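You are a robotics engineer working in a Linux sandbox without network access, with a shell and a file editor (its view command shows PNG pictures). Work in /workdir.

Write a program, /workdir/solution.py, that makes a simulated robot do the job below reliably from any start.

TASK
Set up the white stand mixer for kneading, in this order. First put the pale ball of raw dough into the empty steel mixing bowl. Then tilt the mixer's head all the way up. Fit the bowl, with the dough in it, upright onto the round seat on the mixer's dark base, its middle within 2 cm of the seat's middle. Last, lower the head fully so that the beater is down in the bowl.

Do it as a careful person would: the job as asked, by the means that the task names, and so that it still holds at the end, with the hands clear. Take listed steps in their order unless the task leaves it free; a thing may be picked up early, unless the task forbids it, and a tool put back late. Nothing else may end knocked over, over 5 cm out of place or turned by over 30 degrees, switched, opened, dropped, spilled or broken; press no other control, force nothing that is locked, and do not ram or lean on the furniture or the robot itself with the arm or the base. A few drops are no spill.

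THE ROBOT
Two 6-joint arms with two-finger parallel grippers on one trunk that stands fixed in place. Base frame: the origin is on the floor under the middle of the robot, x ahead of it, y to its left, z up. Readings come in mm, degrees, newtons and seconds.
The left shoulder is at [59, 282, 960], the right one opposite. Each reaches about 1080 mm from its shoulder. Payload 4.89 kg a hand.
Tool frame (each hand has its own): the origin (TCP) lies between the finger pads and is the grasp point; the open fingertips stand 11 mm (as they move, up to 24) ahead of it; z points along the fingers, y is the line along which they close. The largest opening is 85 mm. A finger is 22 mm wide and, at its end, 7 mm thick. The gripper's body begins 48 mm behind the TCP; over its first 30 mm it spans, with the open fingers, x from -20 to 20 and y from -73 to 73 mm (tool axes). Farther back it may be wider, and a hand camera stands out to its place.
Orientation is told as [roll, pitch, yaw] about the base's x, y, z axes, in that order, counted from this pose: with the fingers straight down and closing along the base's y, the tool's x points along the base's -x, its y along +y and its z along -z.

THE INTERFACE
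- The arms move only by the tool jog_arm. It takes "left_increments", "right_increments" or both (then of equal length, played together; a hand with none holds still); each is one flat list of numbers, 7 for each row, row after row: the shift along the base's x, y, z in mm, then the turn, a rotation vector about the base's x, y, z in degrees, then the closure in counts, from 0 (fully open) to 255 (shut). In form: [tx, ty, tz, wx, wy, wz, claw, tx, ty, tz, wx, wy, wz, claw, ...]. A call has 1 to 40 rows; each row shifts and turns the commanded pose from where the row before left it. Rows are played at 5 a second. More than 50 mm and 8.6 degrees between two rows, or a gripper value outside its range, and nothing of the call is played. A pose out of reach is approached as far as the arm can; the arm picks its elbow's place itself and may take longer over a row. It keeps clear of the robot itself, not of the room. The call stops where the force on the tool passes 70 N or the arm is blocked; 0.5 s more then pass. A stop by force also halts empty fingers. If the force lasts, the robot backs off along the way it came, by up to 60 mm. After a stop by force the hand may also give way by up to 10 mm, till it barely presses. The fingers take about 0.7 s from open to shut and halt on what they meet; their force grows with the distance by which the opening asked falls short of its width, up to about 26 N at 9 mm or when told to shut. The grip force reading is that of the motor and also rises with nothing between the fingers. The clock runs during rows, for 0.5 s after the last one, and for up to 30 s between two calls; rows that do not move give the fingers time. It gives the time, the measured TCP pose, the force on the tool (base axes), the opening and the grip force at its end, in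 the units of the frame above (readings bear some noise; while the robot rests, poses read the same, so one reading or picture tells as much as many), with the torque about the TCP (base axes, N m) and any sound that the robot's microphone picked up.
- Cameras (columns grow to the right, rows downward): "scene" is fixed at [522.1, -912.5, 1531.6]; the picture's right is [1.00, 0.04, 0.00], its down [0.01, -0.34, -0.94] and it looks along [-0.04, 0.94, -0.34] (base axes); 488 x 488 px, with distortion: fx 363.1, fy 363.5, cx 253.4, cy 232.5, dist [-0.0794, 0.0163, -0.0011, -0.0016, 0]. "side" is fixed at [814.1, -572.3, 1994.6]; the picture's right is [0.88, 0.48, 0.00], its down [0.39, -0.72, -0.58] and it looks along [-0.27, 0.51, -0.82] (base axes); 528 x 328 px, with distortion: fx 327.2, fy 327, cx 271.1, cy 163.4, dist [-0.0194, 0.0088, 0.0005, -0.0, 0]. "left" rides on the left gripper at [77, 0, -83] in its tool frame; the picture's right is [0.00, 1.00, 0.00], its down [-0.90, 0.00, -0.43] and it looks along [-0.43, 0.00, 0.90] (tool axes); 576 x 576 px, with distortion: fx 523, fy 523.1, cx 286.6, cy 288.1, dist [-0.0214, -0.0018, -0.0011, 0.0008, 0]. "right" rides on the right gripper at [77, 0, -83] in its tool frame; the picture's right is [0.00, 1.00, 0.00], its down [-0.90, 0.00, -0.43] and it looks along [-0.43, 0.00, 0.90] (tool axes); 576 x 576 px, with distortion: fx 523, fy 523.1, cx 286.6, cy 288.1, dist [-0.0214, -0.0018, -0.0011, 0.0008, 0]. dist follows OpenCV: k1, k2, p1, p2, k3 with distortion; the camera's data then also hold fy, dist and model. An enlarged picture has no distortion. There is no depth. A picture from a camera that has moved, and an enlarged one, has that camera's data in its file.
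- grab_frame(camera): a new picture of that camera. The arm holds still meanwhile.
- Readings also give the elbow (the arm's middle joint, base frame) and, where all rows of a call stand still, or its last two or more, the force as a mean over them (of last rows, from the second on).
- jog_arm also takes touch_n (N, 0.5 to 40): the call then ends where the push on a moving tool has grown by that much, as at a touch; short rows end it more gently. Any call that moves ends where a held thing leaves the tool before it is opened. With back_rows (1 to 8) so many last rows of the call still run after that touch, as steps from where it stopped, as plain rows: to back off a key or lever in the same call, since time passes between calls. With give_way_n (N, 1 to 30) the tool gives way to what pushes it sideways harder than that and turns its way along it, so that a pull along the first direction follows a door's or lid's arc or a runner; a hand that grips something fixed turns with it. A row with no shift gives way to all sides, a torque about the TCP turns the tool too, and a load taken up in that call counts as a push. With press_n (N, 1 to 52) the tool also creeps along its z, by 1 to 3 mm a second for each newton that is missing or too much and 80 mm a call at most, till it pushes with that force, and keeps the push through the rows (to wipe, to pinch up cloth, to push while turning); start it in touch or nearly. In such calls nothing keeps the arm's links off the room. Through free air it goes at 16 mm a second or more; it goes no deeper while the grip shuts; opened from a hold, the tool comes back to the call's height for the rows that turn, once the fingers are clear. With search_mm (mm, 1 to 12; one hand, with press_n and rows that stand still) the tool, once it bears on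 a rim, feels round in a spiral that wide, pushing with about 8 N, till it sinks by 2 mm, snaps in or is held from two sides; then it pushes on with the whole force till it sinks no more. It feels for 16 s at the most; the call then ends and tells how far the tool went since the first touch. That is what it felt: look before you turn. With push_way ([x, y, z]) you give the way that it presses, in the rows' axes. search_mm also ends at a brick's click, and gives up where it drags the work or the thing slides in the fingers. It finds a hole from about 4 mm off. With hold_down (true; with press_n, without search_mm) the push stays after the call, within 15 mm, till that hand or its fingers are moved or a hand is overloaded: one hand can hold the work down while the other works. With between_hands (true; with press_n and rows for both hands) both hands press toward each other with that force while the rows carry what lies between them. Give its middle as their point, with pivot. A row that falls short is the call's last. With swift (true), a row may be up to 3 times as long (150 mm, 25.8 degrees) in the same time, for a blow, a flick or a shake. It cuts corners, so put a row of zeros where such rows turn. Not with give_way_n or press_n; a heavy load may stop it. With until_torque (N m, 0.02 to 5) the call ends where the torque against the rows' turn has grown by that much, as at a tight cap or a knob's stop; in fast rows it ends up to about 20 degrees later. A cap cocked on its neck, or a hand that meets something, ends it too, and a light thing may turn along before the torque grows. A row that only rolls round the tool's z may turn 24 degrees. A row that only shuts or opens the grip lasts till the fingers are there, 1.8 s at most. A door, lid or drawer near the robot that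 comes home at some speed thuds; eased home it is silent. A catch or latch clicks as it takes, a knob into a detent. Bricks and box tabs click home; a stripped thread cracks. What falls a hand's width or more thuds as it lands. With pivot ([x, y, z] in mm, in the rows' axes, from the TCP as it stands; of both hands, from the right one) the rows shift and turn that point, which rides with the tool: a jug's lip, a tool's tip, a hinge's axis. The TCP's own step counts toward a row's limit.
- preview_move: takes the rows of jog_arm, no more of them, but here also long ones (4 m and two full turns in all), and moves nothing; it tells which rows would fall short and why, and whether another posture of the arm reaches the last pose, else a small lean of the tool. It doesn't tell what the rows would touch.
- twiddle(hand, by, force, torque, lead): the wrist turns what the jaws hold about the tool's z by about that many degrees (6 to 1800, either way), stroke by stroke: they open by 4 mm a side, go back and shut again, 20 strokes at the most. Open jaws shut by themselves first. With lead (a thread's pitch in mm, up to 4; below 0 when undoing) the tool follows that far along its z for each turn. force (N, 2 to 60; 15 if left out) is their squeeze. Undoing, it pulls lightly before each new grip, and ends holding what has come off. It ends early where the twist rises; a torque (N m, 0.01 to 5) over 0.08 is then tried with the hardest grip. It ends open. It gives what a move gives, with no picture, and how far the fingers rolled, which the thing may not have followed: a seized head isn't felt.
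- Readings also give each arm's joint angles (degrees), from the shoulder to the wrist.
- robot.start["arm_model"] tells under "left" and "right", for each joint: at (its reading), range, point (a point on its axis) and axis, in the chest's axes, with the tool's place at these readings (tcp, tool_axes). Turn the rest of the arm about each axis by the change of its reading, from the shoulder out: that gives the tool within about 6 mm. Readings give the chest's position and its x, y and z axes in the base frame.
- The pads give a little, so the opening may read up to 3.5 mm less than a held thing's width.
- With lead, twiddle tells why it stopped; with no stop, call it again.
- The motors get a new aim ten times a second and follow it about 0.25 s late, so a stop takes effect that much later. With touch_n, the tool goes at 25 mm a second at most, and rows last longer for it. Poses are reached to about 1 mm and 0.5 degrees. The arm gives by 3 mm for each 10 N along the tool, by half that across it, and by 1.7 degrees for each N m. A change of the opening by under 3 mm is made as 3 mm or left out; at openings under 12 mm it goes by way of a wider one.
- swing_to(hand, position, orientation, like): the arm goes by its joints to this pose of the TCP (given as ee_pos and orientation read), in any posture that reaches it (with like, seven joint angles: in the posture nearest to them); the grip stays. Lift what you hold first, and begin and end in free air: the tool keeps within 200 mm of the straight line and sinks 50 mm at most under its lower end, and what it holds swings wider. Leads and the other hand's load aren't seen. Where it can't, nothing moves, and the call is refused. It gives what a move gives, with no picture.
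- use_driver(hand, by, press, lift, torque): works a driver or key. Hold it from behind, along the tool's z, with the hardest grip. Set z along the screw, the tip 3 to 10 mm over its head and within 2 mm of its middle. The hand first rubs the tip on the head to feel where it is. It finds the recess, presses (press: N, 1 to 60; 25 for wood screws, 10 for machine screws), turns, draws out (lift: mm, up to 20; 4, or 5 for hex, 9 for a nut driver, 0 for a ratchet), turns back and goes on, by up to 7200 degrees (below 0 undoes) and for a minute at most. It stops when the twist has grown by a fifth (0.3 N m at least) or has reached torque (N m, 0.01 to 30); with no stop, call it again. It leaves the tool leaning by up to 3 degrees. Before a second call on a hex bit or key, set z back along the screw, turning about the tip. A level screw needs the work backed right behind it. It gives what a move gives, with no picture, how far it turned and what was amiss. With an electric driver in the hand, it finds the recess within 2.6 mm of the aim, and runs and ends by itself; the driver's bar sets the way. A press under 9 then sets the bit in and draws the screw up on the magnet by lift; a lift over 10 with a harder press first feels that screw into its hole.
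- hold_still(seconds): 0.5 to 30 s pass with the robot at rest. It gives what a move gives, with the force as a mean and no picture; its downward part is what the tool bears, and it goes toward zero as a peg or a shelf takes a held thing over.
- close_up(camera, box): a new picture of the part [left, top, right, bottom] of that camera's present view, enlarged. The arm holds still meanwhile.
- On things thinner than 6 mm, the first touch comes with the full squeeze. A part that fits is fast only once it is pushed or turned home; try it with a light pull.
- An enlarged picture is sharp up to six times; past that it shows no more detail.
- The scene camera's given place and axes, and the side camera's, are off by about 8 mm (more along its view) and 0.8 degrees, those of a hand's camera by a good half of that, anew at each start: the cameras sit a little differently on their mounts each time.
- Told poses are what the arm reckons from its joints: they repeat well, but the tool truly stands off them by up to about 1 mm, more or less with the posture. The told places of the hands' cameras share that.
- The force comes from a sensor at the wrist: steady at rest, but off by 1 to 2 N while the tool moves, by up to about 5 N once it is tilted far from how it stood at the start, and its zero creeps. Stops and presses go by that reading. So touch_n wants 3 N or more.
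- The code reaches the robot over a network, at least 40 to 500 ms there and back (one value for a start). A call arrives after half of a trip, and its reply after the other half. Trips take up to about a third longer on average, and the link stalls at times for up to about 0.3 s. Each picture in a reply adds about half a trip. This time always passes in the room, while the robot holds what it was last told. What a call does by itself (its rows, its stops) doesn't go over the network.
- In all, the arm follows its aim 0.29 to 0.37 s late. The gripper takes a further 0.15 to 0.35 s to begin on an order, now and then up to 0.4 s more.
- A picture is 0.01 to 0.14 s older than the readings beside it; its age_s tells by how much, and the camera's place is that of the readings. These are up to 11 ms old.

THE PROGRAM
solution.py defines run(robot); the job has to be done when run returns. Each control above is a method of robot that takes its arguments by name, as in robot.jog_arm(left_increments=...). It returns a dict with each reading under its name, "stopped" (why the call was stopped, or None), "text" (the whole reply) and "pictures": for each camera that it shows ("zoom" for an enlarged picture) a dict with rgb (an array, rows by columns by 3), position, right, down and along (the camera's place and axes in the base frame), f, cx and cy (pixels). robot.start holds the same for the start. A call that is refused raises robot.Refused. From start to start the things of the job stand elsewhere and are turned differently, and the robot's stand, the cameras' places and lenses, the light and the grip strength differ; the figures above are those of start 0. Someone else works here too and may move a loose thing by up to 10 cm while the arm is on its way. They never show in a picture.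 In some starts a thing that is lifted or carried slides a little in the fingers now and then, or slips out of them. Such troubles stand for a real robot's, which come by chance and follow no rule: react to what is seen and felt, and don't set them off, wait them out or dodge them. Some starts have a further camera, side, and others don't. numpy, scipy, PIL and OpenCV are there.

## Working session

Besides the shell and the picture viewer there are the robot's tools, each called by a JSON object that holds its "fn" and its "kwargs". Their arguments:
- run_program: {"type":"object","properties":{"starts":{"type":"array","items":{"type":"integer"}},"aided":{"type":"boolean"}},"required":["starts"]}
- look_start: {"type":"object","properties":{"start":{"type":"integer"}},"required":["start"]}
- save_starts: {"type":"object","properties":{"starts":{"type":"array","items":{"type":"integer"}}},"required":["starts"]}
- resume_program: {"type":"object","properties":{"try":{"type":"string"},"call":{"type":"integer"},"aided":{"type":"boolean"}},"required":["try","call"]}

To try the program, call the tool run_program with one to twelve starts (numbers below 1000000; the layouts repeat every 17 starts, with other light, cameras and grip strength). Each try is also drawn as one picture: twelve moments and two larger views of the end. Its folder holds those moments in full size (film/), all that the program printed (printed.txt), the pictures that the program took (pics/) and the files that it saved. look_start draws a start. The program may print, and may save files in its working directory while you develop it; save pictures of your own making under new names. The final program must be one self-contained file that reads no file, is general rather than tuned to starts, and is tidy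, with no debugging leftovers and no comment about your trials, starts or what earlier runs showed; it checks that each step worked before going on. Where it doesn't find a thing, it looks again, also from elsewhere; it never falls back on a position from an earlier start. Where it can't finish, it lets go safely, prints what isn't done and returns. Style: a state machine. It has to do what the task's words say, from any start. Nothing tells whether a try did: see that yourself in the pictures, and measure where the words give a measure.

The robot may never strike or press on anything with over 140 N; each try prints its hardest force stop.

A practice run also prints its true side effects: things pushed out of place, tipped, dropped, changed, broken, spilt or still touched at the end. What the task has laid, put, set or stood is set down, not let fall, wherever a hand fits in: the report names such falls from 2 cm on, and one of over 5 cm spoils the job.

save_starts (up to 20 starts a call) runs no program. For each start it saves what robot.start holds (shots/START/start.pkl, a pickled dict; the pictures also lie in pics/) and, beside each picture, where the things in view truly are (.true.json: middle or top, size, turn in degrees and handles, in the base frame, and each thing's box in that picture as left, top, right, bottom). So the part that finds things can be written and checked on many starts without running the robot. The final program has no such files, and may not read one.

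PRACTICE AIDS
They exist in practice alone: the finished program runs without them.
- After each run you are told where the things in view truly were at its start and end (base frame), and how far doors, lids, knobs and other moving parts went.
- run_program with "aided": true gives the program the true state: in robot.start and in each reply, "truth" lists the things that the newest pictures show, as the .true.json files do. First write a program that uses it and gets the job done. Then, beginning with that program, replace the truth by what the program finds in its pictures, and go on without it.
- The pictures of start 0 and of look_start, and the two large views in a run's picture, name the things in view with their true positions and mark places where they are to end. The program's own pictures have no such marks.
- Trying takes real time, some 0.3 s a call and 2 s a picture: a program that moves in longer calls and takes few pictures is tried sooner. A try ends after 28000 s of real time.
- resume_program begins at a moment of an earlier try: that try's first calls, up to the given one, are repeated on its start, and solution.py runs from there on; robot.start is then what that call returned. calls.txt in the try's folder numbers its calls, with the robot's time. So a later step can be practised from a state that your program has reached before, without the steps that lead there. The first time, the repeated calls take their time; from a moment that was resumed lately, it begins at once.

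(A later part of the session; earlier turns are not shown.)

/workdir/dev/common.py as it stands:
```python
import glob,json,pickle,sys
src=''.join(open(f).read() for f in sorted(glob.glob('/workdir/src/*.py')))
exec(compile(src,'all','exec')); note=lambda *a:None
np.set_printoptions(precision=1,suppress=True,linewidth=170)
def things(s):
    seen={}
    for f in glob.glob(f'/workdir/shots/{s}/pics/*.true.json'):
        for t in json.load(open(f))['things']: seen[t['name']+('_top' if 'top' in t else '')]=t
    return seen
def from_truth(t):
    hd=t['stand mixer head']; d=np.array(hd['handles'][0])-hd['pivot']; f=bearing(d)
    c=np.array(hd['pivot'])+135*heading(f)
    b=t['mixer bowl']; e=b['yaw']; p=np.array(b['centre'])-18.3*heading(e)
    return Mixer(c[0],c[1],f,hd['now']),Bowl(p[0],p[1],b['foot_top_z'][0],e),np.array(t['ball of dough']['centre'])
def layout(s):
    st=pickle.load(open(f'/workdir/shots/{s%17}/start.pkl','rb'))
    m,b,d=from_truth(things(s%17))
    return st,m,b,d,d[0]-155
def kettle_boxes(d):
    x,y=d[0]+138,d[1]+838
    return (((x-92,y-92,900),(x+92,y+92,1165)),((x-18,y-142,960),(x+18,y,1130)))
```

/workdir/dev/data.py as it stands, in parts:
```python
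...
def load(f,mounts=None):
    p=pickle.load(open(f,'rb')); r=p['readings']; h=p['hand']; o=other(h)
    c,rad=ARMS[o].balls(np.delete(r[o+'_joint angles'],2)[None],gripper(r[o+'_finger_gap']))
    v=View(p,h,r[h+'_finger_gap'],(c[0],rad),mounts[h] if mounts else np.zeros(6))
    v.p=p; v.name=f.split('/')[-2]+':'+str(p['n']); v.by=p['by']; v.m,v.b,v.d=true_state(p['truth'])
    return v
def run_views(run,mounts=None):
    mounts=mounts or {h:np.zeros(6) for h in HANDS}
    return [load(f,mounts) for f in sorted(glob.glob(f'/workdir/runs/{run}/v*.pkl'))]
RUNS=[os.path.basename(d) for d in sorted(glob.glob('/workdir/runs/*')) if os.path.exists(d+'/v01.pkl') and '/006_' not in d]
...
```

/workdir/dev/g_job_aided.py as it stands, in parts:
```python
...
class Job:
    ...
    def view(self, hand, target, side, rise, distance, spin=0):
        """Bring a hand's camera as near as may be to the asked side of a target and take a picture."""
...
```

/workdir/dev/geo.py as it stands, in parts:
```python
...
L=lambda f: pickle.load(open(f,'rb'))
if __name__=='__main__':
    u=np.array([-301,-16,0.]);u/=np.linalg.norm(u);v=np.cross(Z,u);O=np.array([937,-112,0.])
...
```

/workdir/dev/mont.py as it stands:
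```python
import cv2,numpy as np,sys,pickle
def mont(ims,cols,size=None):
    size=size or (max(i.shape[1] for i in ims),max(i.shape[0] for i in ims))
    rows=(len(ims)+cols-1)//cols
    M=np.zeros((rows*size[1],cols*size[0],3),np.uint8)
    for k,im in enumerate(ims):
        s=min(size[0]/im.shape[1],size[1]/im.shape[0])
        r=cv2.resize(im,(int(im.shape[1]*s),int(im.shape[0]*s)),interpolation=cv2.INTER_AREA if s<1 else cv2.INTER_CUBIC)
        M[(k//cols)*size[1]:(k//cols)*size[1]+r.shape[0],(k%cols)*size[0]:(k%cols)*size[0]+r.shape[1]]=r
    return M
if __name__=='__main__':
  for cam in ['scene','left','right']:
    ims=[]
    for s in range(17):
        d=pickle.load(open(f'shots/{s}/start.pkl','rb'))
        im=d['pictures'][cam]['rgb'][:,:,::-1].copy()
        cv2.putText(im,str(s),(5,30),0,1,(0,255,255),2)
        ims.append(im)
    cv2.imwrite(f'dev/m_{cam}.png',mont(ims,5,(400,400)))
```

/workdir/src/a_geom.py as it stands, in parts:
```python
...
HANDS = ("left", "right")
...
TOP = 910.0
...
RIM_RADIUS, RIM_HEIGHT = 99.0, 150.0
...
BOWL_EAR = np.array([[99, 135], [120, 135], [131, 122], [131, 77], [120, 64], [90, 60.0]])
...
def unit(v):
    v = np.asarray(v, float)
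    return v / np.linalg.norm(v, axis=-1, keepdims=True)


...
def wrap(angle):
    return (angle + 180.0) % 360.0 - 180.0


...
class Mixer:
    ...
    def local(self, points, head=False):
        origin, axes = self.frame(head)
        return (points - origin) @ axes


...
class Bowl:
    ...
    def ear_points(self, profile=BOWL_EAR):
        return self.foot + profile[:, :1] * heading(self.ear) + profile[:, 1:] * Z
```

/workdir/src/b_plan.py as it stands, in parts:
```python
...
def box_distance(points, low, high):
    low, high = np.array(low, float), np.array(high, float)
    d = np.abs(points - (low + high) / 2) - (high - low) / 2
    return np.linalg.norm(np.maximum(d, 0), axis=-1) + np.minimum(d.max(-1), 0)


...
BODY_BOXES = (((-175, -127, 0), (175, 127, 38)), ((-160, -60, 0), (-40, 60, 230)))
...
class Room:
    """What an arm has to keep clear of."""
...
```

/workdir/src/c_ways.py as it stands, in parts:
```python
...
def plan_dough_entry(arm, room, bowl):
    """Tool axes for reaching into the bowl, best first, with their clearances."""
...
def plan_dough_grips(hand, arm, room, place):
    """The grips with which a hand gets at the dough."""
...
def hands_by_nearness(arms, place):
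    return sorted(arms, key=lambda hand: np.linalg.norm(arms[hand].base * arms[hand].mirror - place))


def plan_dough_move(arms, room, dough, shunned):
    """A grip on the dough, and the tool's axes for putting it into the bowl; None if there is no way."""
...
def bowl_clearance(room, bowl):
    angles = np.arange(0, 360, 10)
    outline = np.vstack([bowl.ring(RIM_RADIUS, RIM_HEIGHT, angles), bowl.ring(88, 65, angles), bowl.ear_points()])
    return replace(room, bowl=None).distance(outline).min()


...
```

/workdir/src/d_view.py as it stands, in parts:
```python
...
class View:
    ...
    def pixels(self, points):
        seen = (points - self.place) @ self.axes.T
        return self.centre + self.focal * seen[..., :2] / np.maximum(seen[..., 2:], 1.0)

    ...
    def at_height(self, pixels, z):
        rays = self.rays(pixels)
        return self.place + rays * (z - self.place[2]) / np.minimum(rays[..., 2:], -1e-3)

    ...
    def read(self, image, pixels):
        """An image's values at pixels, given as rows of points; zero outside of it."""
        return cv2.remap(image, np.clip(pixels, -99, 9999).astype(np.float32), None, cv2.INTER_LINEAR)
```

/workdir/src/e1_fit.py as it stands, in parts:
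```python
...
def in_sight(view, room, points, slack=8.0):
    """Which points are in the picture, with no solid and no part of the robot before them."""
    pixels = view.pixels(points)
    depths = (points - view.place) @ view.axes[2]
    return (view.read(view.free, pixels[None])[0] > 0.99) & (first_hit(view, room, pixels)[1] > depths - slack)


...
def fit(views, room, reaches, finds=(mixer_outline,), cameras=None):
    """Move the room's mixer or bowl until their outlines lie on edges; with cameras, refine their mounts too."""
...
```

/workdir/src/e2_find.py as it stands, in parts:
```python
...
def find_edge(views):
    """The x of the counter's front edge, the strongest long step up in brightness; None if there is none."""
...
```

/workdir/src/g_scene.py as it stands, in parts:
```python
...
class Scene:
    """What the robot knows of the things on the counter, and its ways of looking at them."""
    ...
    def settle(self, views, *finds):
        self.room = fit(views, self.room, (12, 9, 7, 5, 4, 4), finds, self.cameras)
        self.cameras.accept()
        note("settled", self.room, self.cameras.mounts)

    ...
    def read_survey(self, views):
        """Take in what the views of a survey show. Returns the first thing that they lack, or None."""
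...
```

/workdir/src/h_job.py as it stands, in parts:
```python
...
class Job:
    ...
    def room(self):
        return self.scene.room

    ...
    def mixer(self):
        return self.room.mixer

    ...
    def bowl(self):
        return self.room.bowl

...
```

```bash
cd /workdir; export OMP_NUM_THREADS=1; python dev/sum.py 016 | cut -c1-230 | grep -v 'TROUBLE there is no way to bring'; head -12 runs/016_start5012/log.txt | cut -c1-200; echo; grep -v '^  tilt' runs/016_start5002/log.txt | head -60 | cut -c1-170; cat dev/t12.py dev/data.py dev/fake.py
```

```text
== 016_start5001 survey put_do raise_ seat_b lower_
   ear 0T/14.1 0T/14.8 | dough 3.9 19.6 9.0 974.6] | bowl 9.9 7.6 | off [3.5 2.8] [1. 1.8] | fb 2 2 8 | chk 4.4 0
== 016_start5002 survey put_do survey put_do survey put_do make_r survey put_do raise_ seat_b lower_
   TROUBLE there is no way to carry the dough to the bowl 49.6
   TROUBLE the bowl has been moved out of reach 130.8
   ear 0T/-1.0 -150T/10.6 -150T/10.6 | dough 3.7 18.8 10.5 4.0 18.8 11.4 4.7 19.2 8.7 976.7] | bowl 6.7 5.2 9.5 6.8 | off [6.9 -5.4] [-11. 2.5] | fb 562 3 1 1 4 | chk 2.0 0
== 016_start5003 survey put_do raise_ seat_b lower_
   MISS 6.7 [810.7 71.2 1208.8] [804.2 73. 1208.7] [-1. 5.4 1.3] [36.8, 55.3, 0.0, 45.7, 184.1, 141.6, 98.0]
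   ear 0F/10.3 0T/13.7 | dough 4.0 18.8 8.9 977.8] | bowl 10.4 7.2 | off [0.1 1.3] [-7.2 -1.1] | fb 3 1 1 | chk 3.4 0
== 016_start5004 survey put_do raise_ seat_b lower_
   ear 0T/14.2 0T/14.0 | dough 3.6 18.7 8.6 973.3] | bowl 10.0 7.3 | off [4.3 1.5] [1. -2.1] | fb 2 1 2 | chk 3.8 0
== 016_start5005 survey put_do raise_ seat_b lower_
   ear 0T/14.1 0T/14.0 | dough 3.8 18.3 8.5 974.2] | bowl 9.4 6.3 | off [8.8 -0.7] [4.4 1.4] | fb 1 1 2 | chk 2.8 0
== 016_start5006 survey put_do raise_ seat_b lower_
   ear 0T/13.1 0T/13.2 | dough 3.7 19.6 9.3 976.1] | bowl 9.7 8.3 | off [-1.6 10.6] [-3.3 7.9] | fb 2 4 8 | chk 2.7 0
== 016_start5007 survey put_do raise_ seat_b lower_
   MISS 3.7 [448.4 -511.2 1409.6] [446.1 -512.9 1407.2] [0.1 1.3 0.1] [-52.2, 5.0, 0.0, 43.6, 18.3, 61.1, -87.1]
   ear 0T/12.7 0T/11.9 | dough 4.6 19.0 8.7 974.9] | bowl 9.8 7.1 | off [8.2 -2.6] [5.2 -3.] | fb 3 2 0 | chk 1.7 0
== 016_start5008 survey put_do raise_ seat_b seat_b lower_
   ear 0T/11.8 0T/11.4 | dough 4.7 19.1 10.6 978.9] | bowl 10.9 7.2 10.0 8.6 | off [10.8 3.1] [10.5 1.8] [2. 0.8] | fb 2 0 0 7 | chk 4.5 0
== 016_start5009 survey put_do raise_ seat_b lower_
   ear 0T/14.5 0T/13.0 | dough 4.6 17.9 10.5 975.1] | bowl 9.9 6.5 | off [8.9 1.4] [5.1 5.4] | fb 2 0 3 | chk 1.9 0
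== 016_start5010 survey put_do raise_ seat_b lower_
   ear 0T/11.7 0T/11.8 | dough 4.8 19.5 9.5 972.9] | bowl 9.8 8.1 | off [7.3 0.4] [0.9 -0.3] | fb 2 1 5 | chk 2.3 0
== 016_start5011 survey put_do raise_ seat_b lower_
   ear 0T/12.5 0T/13.0 | dough 4.9 18.8 9.6 975.2] | bowl 10.1 6.5 | off [6.4 -4.2] [0.7 0.] | fb 2 2 4 | chk 2.1 0
== 016_start5012 survey put_do make_r survey put_do make_r survey put_do make_r survey put_do make_r survey put_do make_r survey put_do make_r survey put_do make_r survey put_do make_r
   ear 0T/-0.3 0F/-0.9 0T/-1.1 0F/0.3 0T/-0.9 0T/-0.3 0T/-0.3 0T/-0.4 0T/-0.4 0T/-0.3 | dough   | bowl  | off  | fb  | chk 0 0
STATE survey 0.0
settled err m[ 0.2  1.6  0.2 -0.1] b[-2.   1.5  0.   0. ] 
survey err m[ 0.2  1.6  0.2 -0.1] b[-2.   1.5  0.   0. ] dough [-1.9  4.1  0. ] 110x127 c0.40 r0.01 True False
STATE put_dough 13.8
STATE make_room 13.8
settled err m[ 0.2  1.6  0.2 -0.1] b[0.6 0.4 0.  0. ] 
ear 0.0 True yellow -0.3
TROUBLE there is no way to bring the dough into the bowl 29.3
STATE survey 29.3
settled err m[ 0.1  1.8  0.1 -0.1] b[-1.9  1.7  0.   0. ] 
survey err m[ 0.1  1.8  0.1 -0.1] b[-1.9  1.7  0.   0. ] dough [-1.4  3.4  0. ] 110x126 c0.43 r0.04 True False
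STATE put_dough 48.8

STATE survey 0.0
settled err m[-0.3  0.5  0.2  0.1] b[-1.4 -0.5  0.   0. ] 
survey err m[-0.3  0.5  0.2  0.1] b[-1.4 -0.5  0.   0. ] dough [-2.1  3.4  0. ] 109x126 c0.41 r0.05 True False
STATE put_dough 13.1
DoughGrip(hand='left', yaw=-180, lean=45, towards=0)
follow dough dough [-0.9  2.6  0. ] 109x127 c0.34 r0.06 True [ 1.2 -0.9  0. ]
dough weight 3.7 18.8 10.5 [-0.04, 0.06, -0.02]
TROUBLE there is no way to carry the dough to the bowl 49.6
STOP stopped in row 3 (left hand): the force on the tool changed  [ 656.6 -347.5  952.4] [ 658.3 -347.4  910. ] [ 0.3  0.3 -0.6] 18.4
  set down 2 [ 656.6 -347.6  950.8] [0.6 0.5 1.7] [-0.04, -0.06, 0.01] 18.4
STATE survey 63.5
settled err m[-0.   1.   0.2  0. ] b[-2.3  0.4  0.   0. ] 
survey err m[-0.   1.   0.2  0. ] b[-2.3  0.4  0.   0. ] dough [-4.2  5.5 -2. ] 95x151 c0.43 r0.06 True False
STATE put_dough 84.0
DoughGrip(hand='left', yaw=-150, lean=45, towards=0)
follow dough dough [-2.6  3.6 -2. ] 94x154 c0.39 r0.07 True [ 1.5 -1.9  0. ]
dough weight 4.0 18.8 11.4 [-0.07, -0.07, -0.05]
   moved ball of dough [673.0, -349.0, 931.0] [671.0, 195.0, 1113.0] None None shot 11
follow bowl err m[-0.   1.   0.2  0. ] b[-154.9  162.9    0.     0. ] [207.3 522.5   0. ]
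TROUBLE the bowl has been moved out of reach 130.8
STOP stopped in row 4 (left hand): the force on the tool changed  [ 649.3 -344.7  949.2] [ 649.5 -345.4  910. ] [ 0.6  0.2 -1.4] 18.4
  set down 2 [ 649.6 -344.2  947.6] [-0.3  0.3  1.3] [-0.08, -0.08, -0.04] 18.4
STATE survey 163.0
   moved ball of dough [671.0, 195.0, 1113.0] [666.0, -349.0, 932.0] None None shot 12
settled err m[ 0.1  1.2  0.2 -0. ] b[-2.1  0.3  0.   0. ] 
survey err m[ 0.1  1.2  0.2 -0. ] b[-2.1  0.3  0.   3. ] dough [-5.4 -4.8 -3. ] 93x160 c0.37 r0.06 True False
STATE put_dough 186.1
STATE make_room 186.1
settled err m[ 0.1  1.2  0.2 -0. ] b[0.2 0.2 0.  3. ] 
ear 0.0 True yellow -1.0
RimGrip(hand='left', flip=1, around=45, lean=0) [600.  225.2 910.    0. ]
check mixer [ 0.1  1.4  0.1 -0. ]
follow bowl err m[ 0.1  1.2  0.2 -0. ] b[ 1.9 -2.6  0.   0. ] [ 1.7 -2.7  0. ]
bowl weight 6.7 5.2 34.1 [0.38, -0.41, 0.03]
   moved mixer bowl [688.0, 195.0, 985.0] [620.0, 226.0, 1016.0] 2.0 2 shot 20
check mixer [ 0.1  1.5  0.  -0. ]
STOP stopped in row 8 (left hand): the force on the tool changed  [ 670.3  296.3 1034.6] [ 669.3  294.5 1021. ] [-0.4  0.1 -4.6] 5.2
  set down 2 [ 670.7  296.3 1034.2] [0.5 2.2 0.7] [0.15, -0.22, -0.02] 5.2
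STATE survey 254.6
   moved mixer bowl [620.0, 226.0, 1016.0] [617.0, 225.0, 985.0] 2.0 0 shot 21
settled err m[-0.   0.7  0.2  0.1] b[-2.   0.9  0.  -1.5] 
survey err m[-0.   0.7  0.2  0.1] b[-2.   0.9  0.  -1.5] dough [-6.8 -3.5 -3. ] 93x161 c0.37 r0.06 True False
STATE put_dough 271.2
DoughGrip(hand='right', yaw=150, lean=0, towards=0)
follow dough dough [-7.4 -0.1 -3. ] 88x160 c0.39 r0.07 True [-0.6  3.4  0. ]
dough weight 4.7 19.2 8.7 [0.0, 0.0, 0.01]
   moved ball of dough [666.0, -349.0, 932.0] [610.0, 222.0, 1116.0] None None shot 26
follow bowl err m[-0.   0.7  0.2  0.1] b[-2.   0.3  0.  -1.5] [-0.1 -0.6  0. ]
STOP stopped in row 18 (right hand): the force on the tool change [604.1 223.4 976.7] [606.2 222.2 972. ] [ 0.4  2.6 -0.1] 18.8
dough down [604.1 223.4 976.7] [ 0.4  2.6 -0.1]
   moved ball of dough [610.0, 222.0, 1116.0] [617.0, 221.0, 955.0] None None shot 27
settled err m[-0.   0.7  0.2  0.1] b[-1.4 -0.3  0.  -1.5] 
ear -150.0 True yellow 10.6
STATE raise_head 342.6
settled err m[ 0.2  0.   0.1 -0. ] b[  -1.4   -0.3    0.  -151.5] 
BarGrip(hand='left', flip=1, skew=0, pitch_down=10, pitch_up=-15)
check mixer [-1.5 -0.3 -0.2 -0. ]
settled err m[ 0.4 -0.  -0.  -0. ] b[  -1.4   -0.3    0.  -151.5] 
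STATE seat_bowl 444.8
settled err m[ 0.4 -0.  -0.  -0. ] b[  -1.3   -0.1    0.  -151.5] 
"planners on all layouts"
exec(open('/workdir/dev/data.py').read())
import time
for s in map(int,sys.argv[1:]):
    st,m,b,d,edge=layout(s); t=time.time()
    room=Room(edge,m,b,((d[0]+138,d[1]+838,140,1155),(d[0]+98,d[1]-250,85,1015))); dough=Patch(d,110,125,0,0,0,True,1)
    p=plan_dough_move(ARMS,room,dough,set()); out=[s]
    if p is None:
        g,sts=plan_room_making(ARMS,room,dough,set()) or (None,None)
        if g is None: print(s,'NO ROOM'); continue
        room=replace(room,bowl=sts[-1]); out+=['room',astuple(g)]; p=plan_dough_move(ARMS,room,dough,set())
    out+=['dough',p and astuple(p[0])]
    g=plan_bar_grips(ARMS,room); out+=['bar',len(g),g and astuple(g[0])]
    room=replace(room,mixer=replace(m,tilt=50))
    p=plan_bowl_move(ARMS,room,m.place(SEAT_AIM),set(),lambda goal:ear_clears_column(m,goal)); out+=['bowl',p and astuple(p[0])]
    if p: g=plan_bar_grips(ARMS,replace(room,bowl=p[1][-1])); out+=['bar',len(g)]
    print(*out,'%.0fs'%(time.time()-t),flush=True)
exec(open('/workdir/dev/common.py').read())
import os
_st=pickle.load(open('/workdir/shots/0/start.pkl','rb')); ARMS={h:Arm(_st,h) for h in HANDS}
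def true_state(t):
    hd=t['stand mixer head']; d=np.array(hd['handles'][0])-hd['pivot']; f=bearing(d)
    c=np.array(hd['pivot'])+135*heading(f); m=Mixer(c[0],c[1],f,hd['now'])
    b=t['mixer bowl']; p=np.array(b['centre']); e=bearing(np.array(b['handles'][0])-p); p=p-18.3*heading(e)
    return m,Bowl(p[0],p[1],p[2]-75,e),np.array(t['ball of dough']['centre'])
def load(f,mounts=None):
    p=pickle.load(open(f,'rb')); r=p['readings']; h=p['hand']; o=other(h)
    c,rad=ARMS[o].balls(np.delete(r[o+'_joint angles'],2)[None],gripper(r[o+'_finger_gap']))
    v=View(p,h,r[h+'_finger_gap'],(c[0],rad),mounts[h] if mounts else np.zeros(6))
    v.p=p; v.name=f.split('/')[-2]+':'+str(p['n']); v.by=p['by']; v.m,v.b,v.d=true_state(p['truth'])
    return v
def run_views(run,mounts=None):
    mounts=mounts or {h:np.zeros(6) for h in HANDS}
    return [load(f,mounts) for f in sorted(glob.glob(f'/workdir/runs/{run}/v*.pkl'))]
RUNS=[os.path.basename(d) for d in sorted(glob.glob('/workdir/runs/*')) if os.path.exists(d+'/v01.pkl') and '/006_' not in d]
def show(v):
    im=np.clip(np.exp(v.colour)-10,0,255).astype(np.uint8)[:,:,::-1].copy()
    return im
sys.path.insert(0,'/workdir/dev')
from mont import mont
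"kinematic stand-in robot, to catch crashes offline"
import sys,pickle,os
exec(open('/workdir/dev/common.py').read().split("src=")[0])
exec(open('/workdir/solution.py').read())
import glob,json
class Fake:
    class Refused(Exception): pass
    def __init__(s,n):
        s.start=pickle.load(open(f'/workdir/shots/{n}/start.pkl','rb'))
        s.start['truth']=[t for f in glob.glob(f'/workdir/shots/{n}/pics/*.true.json') for t in json.load(open(f))['things']]
        s.r={k:v for k,v in s.start.items()}; s.b=Body(s); s.p={h:s.b.pose(h) for h in HANDS}
    def grab_frame(s,camera): return dict(truth=[],pictures={camera:{}})
    def jog_arm(s,**k):
        for h in HANDS:
            if h+'_increments' in k:
                rows=np.array(k[h+'_increments']).reshape(-1,7); assert len(rows)<=40
                for r in rows:
                    assert np.linalg.norm(r[:3])<=50 and np.linalg.norm(r[3:6])<=8.6
                    p,R=s.p[h]; s.p[h]=(p+r[:3],Rotation.from_rotvec(r[3:6],degrees=True).as_matrix()@R); s.r['time']+=.2
                    q=postures(s.b.arms[h],[s.p[h]])[0]
                    if np.isnan(q).any(): print('UNREACHABLE',h,s.p[h][0])
                s.r[h+'_ee_pos']=list(s.p[h][0]); s.r[h+'_orientation']=list(Rotation.from_matrix(s.p[h][1]@TOOL_DOWN).as_euler('xyz',degrees=True))
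                s.r[h+'_joint angles']=list(np.insert(q,2,0)); s.r[h+'_finger_gap']=max(10,(255-r[6])/3)
                s.r[h+'_ft_force']=[0,0,-5 if r[6]>190 else 0]
        return dict(s.r,stopped=None,text='')
os.makedirs('/tmp/fk',exist_ok=True); os.chdir('/tmp/fk')
import time
_n=note
for n in map(int,sys.argv[1:]):
    t=time.time(); j=Job(Fake(n)); note=lambda *a:None
    j.eyes.dough_in_bowl=lambda *a:True
    try:
        j.survey(); r=j.put_dough(); 
        if r=='make_room': j.make_room()
        j.look_at_mixer(0); j.look_at_bowl()
        print(n,r,j.body.readings['time'],time.time()-t)
    except Trouble as e: print(n,'TROUBLE',e)
```

```bash
cd /workdir; export OMP_NUM_THREADS=1; cat dev/common.py; cat dev/vm.py; cat > dev/t13.py <<'E'
exec(open('/workdir/dev/data.py').read())
import time
class B: pass
def offline_survey(run,idx=slice(0,4)):
    sc=Scene(None); vs=run_views(run,{h:sc.cameras.mounts[i] for i,h in enumerate(HANDS)})
    print(sc.read_survey(vs[idx])); return sc,vs
if __name__=='__main__':
    sc,vs=offline_survey(sys.argv[1]); room,dough=sc.room,sc.dough; print(room,dough)
    arm=ARMS[hands_by_nearness(ARMS,dough.place)[0]]
    for h in HANDS: print(h,plan_dough_entry(ARMS[h],room,room.bowl)[1][0],len(plan_dough_grips(h,ARMS[h],room,dough.place)))
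    for inset in (60,75,100,140):
        row=[]
        for shift in range(-180,181,30):
            spot=replace(room.bowl,x=room.edge+inset,y=room.bowl.y+shift,z=TOP)
            ok=bowl_clearance(room,replace(spot,ear=90))>20 and box_distance(room.mixer.local(spot.foot),*BODY_BOXES[0])>95
            g=plan_dough_entry(arm,room,spot)[1][0]
            row.append('%5.1f%s%s'%(g,'*' if ok else ' ','P' if ok and g>6 and plan_dough_move(ARMS,replace(room,bowl=spot),dough,set()) else ' '))
        print(inset,*row)
E
python dev/t13.py 016_start5012; python dev/t13.py 012_start48; python dev/vm.py /tmp/a.png 3 420 016_start5002:11,27,28 016_start5012:1,2,3
```

```text
import glob,json,pickle,sys
src=''.join(open(f).read() for f in sorted(glob.glob('/workdir/src/*.py')))
exec(compile(src,'all','exec')); note=lambda *a:None
np.set_printoptions(precision=1,suppress=True,linewidth=170)
def things(s):
    seen={}
    for f in glob.glob(f'/workdir/shots/{s}/pics/*.true.json'):
        for t in json.load(open(f))['things']: seen[t['name']+('_top' if 'top' in t else '')]=t
    return seen
def from_truth(t):
    hd=t['stand mixer head']; d=np.array(hd['handles'][0])-hd['pivot']; f=bearing(d)
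    c=np.array(hd['pivot'])+135*heading(f)
    b=t['mixer bowl']; e=b['yaw']; p=np.array(b['centre'])-18.3*heading(e)
    return Mixer(c[0],c[1],f,hd['now']),Bowl(p[0],p[1],b['foot_top_z'][0],e),np.array(t['ball of dough']['centre'])
def layout(s):
    st=pickle.load(open(f'/workdir/shots/{s%17}/start.pkl','rb'))
    m,b,d=from_truth(things(s%17))
    return st,m,b,d,d[0]-155
def kettle_boxes(d):
    x,y=d[0]+138,d[1]+838
    return (((x-92,y-92,900),(x+92,y+92,1165)),((x-18,y-142,960),(x+18,y,1130)))
"montage of saved views: vm.py OUT COLS SIZE run:n,n ..."
import sys,pickle,cv2,numpy as np
sys.path.insert(0,'/workdir/dev')
from mont import mont
out,cols,sz=sys.argv[1],int(sys.argv[2]),int(sys.argv[3]); ims=[]
for a in sys.argv[4:]:
    r,ns=a.split(':')
    for n in ns.split(','):
        im=pickle.load(open(f'/workdir/runs/{r}/v{int(n):02d}.pkl','rb'))['rgb'][:,:,::-1].copy()
        cv2.putText(im,f'{r}:{n}',(5,24),0,0.8,(0,255,255),2); ims.append(im)
cv2.imwrite(out,mont(ims,cols,(sz,sz)))
None
Room(edge=np.float64(535.0), mixer=Mixer(x=np.float64(683.177044518698), y=np.float64(-60.82628884900185), facing=np.float64(-179.6243977116728), tilt=-0.11114724256168747), bowl=Bowl(x=np.float64(630.7200798553711), y=np.float64(224.47926762851984), z=910.0, ear=np.float64(0.0)), posts=((np.float64(820.0), np.float64(490.0), 140.0, 1155.0), (np.float64(770.1898803710938), np.float64(-610.3768920898438), 85.0, 1015.0)), balls=None) Patch(place=array([ 678.1, -345.9,  929. ]), width=109.790283203125, length=127.42366027832031, lengthwise=170.79088592529297, redness=np.float32(0.0064570443), contrast=np.float32(0.4034029), whole=np.True_, steepness=np.float64(0.9088000136935892))
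left 14.0 4
right 1.7129892318274926 166
60  -7.0    -9.7   -16.9    -5.0     2.0*    6.0*P   6.0*P  10.5*P  10.5*P  10.5*P   6.0*P   2.0   -100.0  
75 -18.4   -18.7   -25.0   -14.1     2.0*    2.0*    6.0*P   6.0*P   6.0*P   6.0*P   3.0     2.0   -100.0  
100 -30.0   -31.1   -36.9   -28.8   -14.4*    2.0*    2.0*    1.9*    2.5*    2.0     2.0   -100.0   -100.0  
140 -42.2   -53.6   -49.3   -43.4   -23.4*  -20.5*   -8.4*   -7.9*  -11.3   -19.3   -100.0   -100.0   -100.0  
None
Room(edge=np.float64(530.0), mixer=Mixer(x=np.float64(682.8392333049106), y=np.float64(-62.44426991457057), facing=np.float64(-179.843816585138), tilt=-0.136592024375571), bowl=Bowl(x=np.float64(632.3725606512501), y=np.float64(223.9029968474594), z=910.0, ear=np.float64(0.0)), posts=((np.float64(822.5), np.float64(487.5), 140.0, 1155.0), (np.float64(773.1116333007812), np.float64(-613.0538940429688), 85.0, 1015.0)), balls=None) Patch(place=array([ 678.3, -347.8,  929. ]), width=110.24270629882812, length=125.23401641845703, lengthwise=165.89212036132812, redness=np.float32(0.05500552), contrast=np.float32(0.41673708), whole=np.True_, steepness=np.float64(0.9082561538558416))
left 14.0 4
right 1.9872106629315667 166
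60  -4.6    -6.7   -14.6    -4.0     2.0*    6.0*P   6.4*P  10.5*P  10.5*P  10.5*P   6.0*P   2.0*  -100.0  
75 -15.2   -16.0   -21.8   -10.5     2.0*    3.3*    6.0*P   7.3*P   7.9*P   6.0*P   6.0*P   2.0   -100.0  
100 -27.8   -27.2   -36.2   -26.2   -11.7*    2.0*    2.3*    5.0*    4.9*    2.0*    2.0   -100.0   -100.0  
140 -41.6   -49.8   -48.8   -42.7   -21.5*  -19.2*   -5.2*   -4.8*   -8.8   -16.2   -100.0   -100.0   -100.0  
```

View /tmp/a.png

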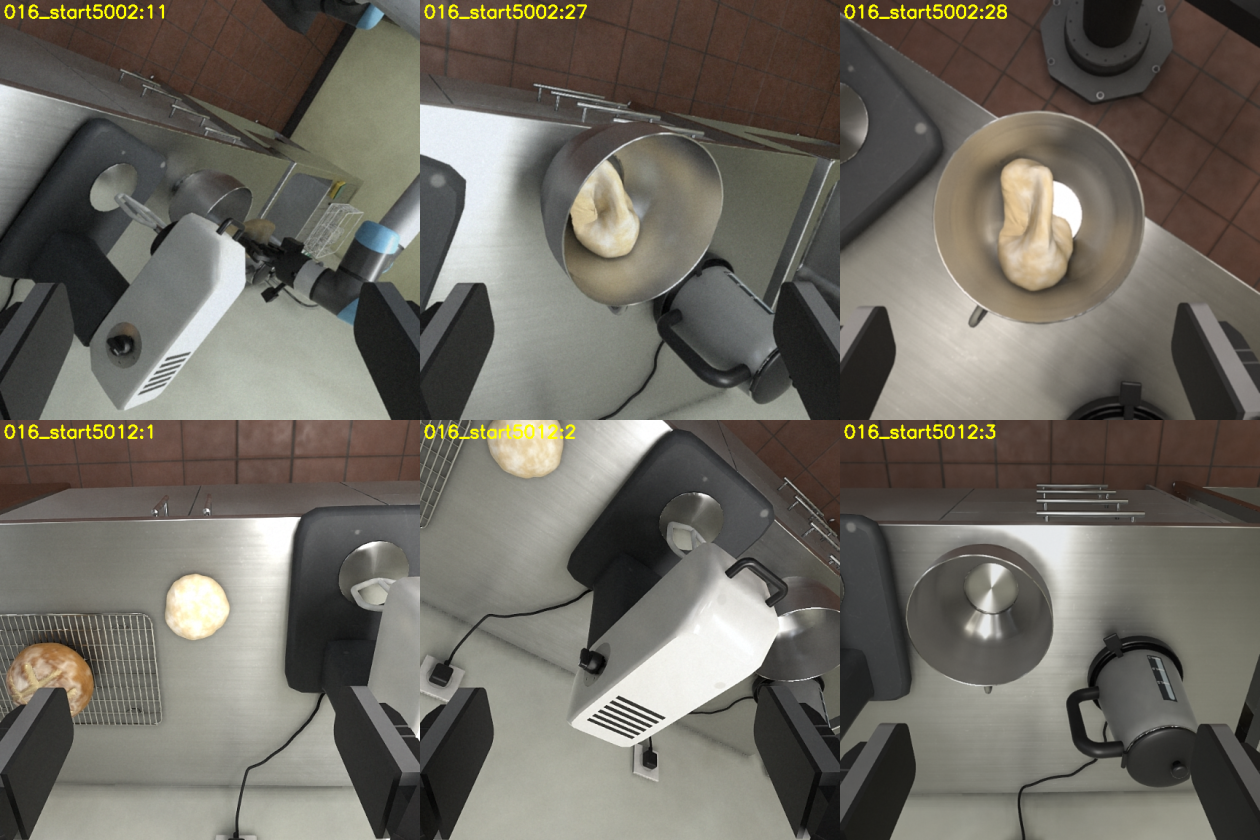

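```bash
cd /workdir; export OMP_NUM_THREADS=1; cat > dev/t14.py <<'E'
"cache raw ear evidence for all look_at_bowl rounds"
exec(open('/workdir/dev/data.py').read())
out=[]; edges=[]
angles=np.arange(-180,180,3.0)
def raw(view,room):
    line = BOWL_EAR[:-1] + np.diff(BOWL_EAR, axis=0) * np.array([0.3, 0.55, 0.8])[:, None, None]
    points, ahead = (np.vstack([replace(room.bowl, ear=angle).ear_points(profile.reshape(-1, 2)) for angle in angles])
                     for profile in (line, line + unit(np.diff(BOWL_EAR, axis=0))))
    across = np.cross(ahead - points, unit(points - view.place)); broadside = np.linalg.norm(across, axis=1); sides = []
    for side in (-1, 1):
        cut = points[:, None] + side * np.arange(2.0, 9.5)[:, None] * unit(across)[:, None]
        profile = view.read(view.light, view.pixels(cut)); sides.append(np.abs(profile[:, 2:] - profile[:, :-2]).max(1))
    seen = in_sight(view, room, points, 0) & (np.hypot(*(points - room.bowl.foot)[:, :2].T) > RIM_RADIUS + 6)
    off=view.at_height(view.pixels(points),TOP)[:,0]<room.edge+8
    return [a.reshape(len(angles),-1) for a in (seen*broadside,np.minimum(*sides),off)]
for run in RUNS:
    if run[:3] not in ('010','012','013','016'): continue
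    sc=Scene(None); vs=run_views(run,{h:sc.cameras.mounts[i] for i,h in enumerate(HANDS)})
    edge=575 if int(run.split('start')[1])%17 in (7,12,15) else 525
    e=find_edge(vs[:4]); edges.append(e-edge)
    sc.room=Room(e,vs[3].m,vs[3].b); sc.settle(vs[:4],mixer_outline,rim_outline)
    groups=[]
    for v in vs:
        key='survey' if 'survey' in v.by[-2:] else 'bowl' if 'look_at_bowl' in v.by else None
        if groups and groups[-1][0]==key and len(groups[-1][1])<(4 if key=='survey' else 2): groups[-1][1].append(v)
        else: groups.append((key,[v]))
    for key,g in groups[:14]:
        if key:
            room=fit(g,Room(e,g[-1].m,g[-1].b),(7,5,4),[rim_outline])
            out.append((run,key,g[0].name,g[-1].b.ear,[raw(v,room) for v in g]))
pickle.dump(out,open('/tmp/ears.pkl','wb')); print(len(out),'edge err',np.array(edges))
E
python dev/t14.py; cat > dev/t15.py <<'E'
import pickle,numpy as np
D=pickle.load(open('/tmp/ears.pkl','rb')); A=np.arange(-180,180,3.0); wrap=lambda a:(a+180)%360-180
def ev(name,f):
    for key in('survey','bowl'):
        r=[]
        for run,k,n,ear,vs in D:
            if k!=key: continue
            s=sum(f(*v) for v in vs); near=np.abs(wrap(A-ear))<=9; far=np.abs(wrap(A-ear))>20
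            r.append((s[near].max()-s[far].max(),n))
        m=np.array([x for x,_ in r]); print(name,key,len(m),'wrong',(m<0).sum(),'sure-wrong',(m<-.8).sum(),'sure',(m>.8).sum(),np.sort(m)[:5].round(1),[n for x,n in sorted(r)[:2]])
c=lambda x:x/(x+.06)
ev('now',lambda w,x,o:(w*(c(x)-.35)).sum(1))
ev('off.3',lambda w,x,o:(w*np.where(o,.3,1)*(c(x)-.35)).sum(1))
ev('offb',lambda w,x,o:(w*(c(x)-np.where(o,.6,.35))).sum(1))
ev('offb.5',lambda w,x,o:(w*np.where(o,.6,1)*(c(x)-np.where(o,.55,.35))).sum(1))
ev('sqrt',lambda w,x,o:1.7*(w*(c(x)-np.where(o,.55,.35))).sum(1)/np.sqrt(w.sum(1)+1))
E
python dev/t15.py
```

```text
124 edge err [-2.5  0.   0.   0.   0.   5.   5.   5.  -2.5  2.5  5.   2.5  0.  -5.   0.   5.   2.5  2.5  0.   0.   7.5  2.5 -5.   2.5  0.   0.   0.   5.   2.5 10. ]
now survey 49 wrong 7 sure-wrong 3 sure 33 [-2.8 -2.6 -1.3 -0.7 -0.2] ['010_start21:15', '010_start21:10']
now bowl 75 wrong 7 sure-wrong 6 sure 60 [-2.1 -2.  -1.7 -1.1 -0.9] ['010_start18:15', '013_start67:109']
off.3 survey 49 wrong 7 sure-wrong 3 sure 33 [-2.8 -2.6 -1.3 -0.7 -0.2] ['010_start21:15', '010_start21:10']
off.3 bowl 75 wrong 1 sure-wrong 0 sure 69 [-0.1  0.3  0.6  0.7  0.7] ['013_start67:109', '012_start42:15']
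offb survey 49 wrong 7 sure-wrong 3 sure 33 [-2.8 -2.6 -1.3 -0.7 -0.2] ['010_start21:15', '010_start21:10']
offb bowl 75 wrong 1 sure-wrong 0 sure 69 [-0.1  0.   0.6  0.7  0.7] ['013_start67:109', '012_start42:15']
offb.5 survey 49 wrong 7 sure-wrong 3 sure 33 [-2.8 -2.6 -1.3 -0.7 -0.2] ['010_start21:15', '010_start21:10']
offb.5 bowl 75 wrong 1 sure-wrong 0 sure 69 [-0.1  0.3  0.6  0.7  0.7] ['013_start67:109', '012_start42:15']
sqrt survey 49 wrong 5 sure-wrong 2 sure 31 [-1.2 -1.  -0.8 -0.3 -0. ] ['010_start21:15', '010_start21:10']
sqrt bowl 75 wrong 1 sure-wrong 0 sure 71 [-0.3  0.1  0.2  0.3  0.8] ['013_start67:109', '012_start42:15']
```

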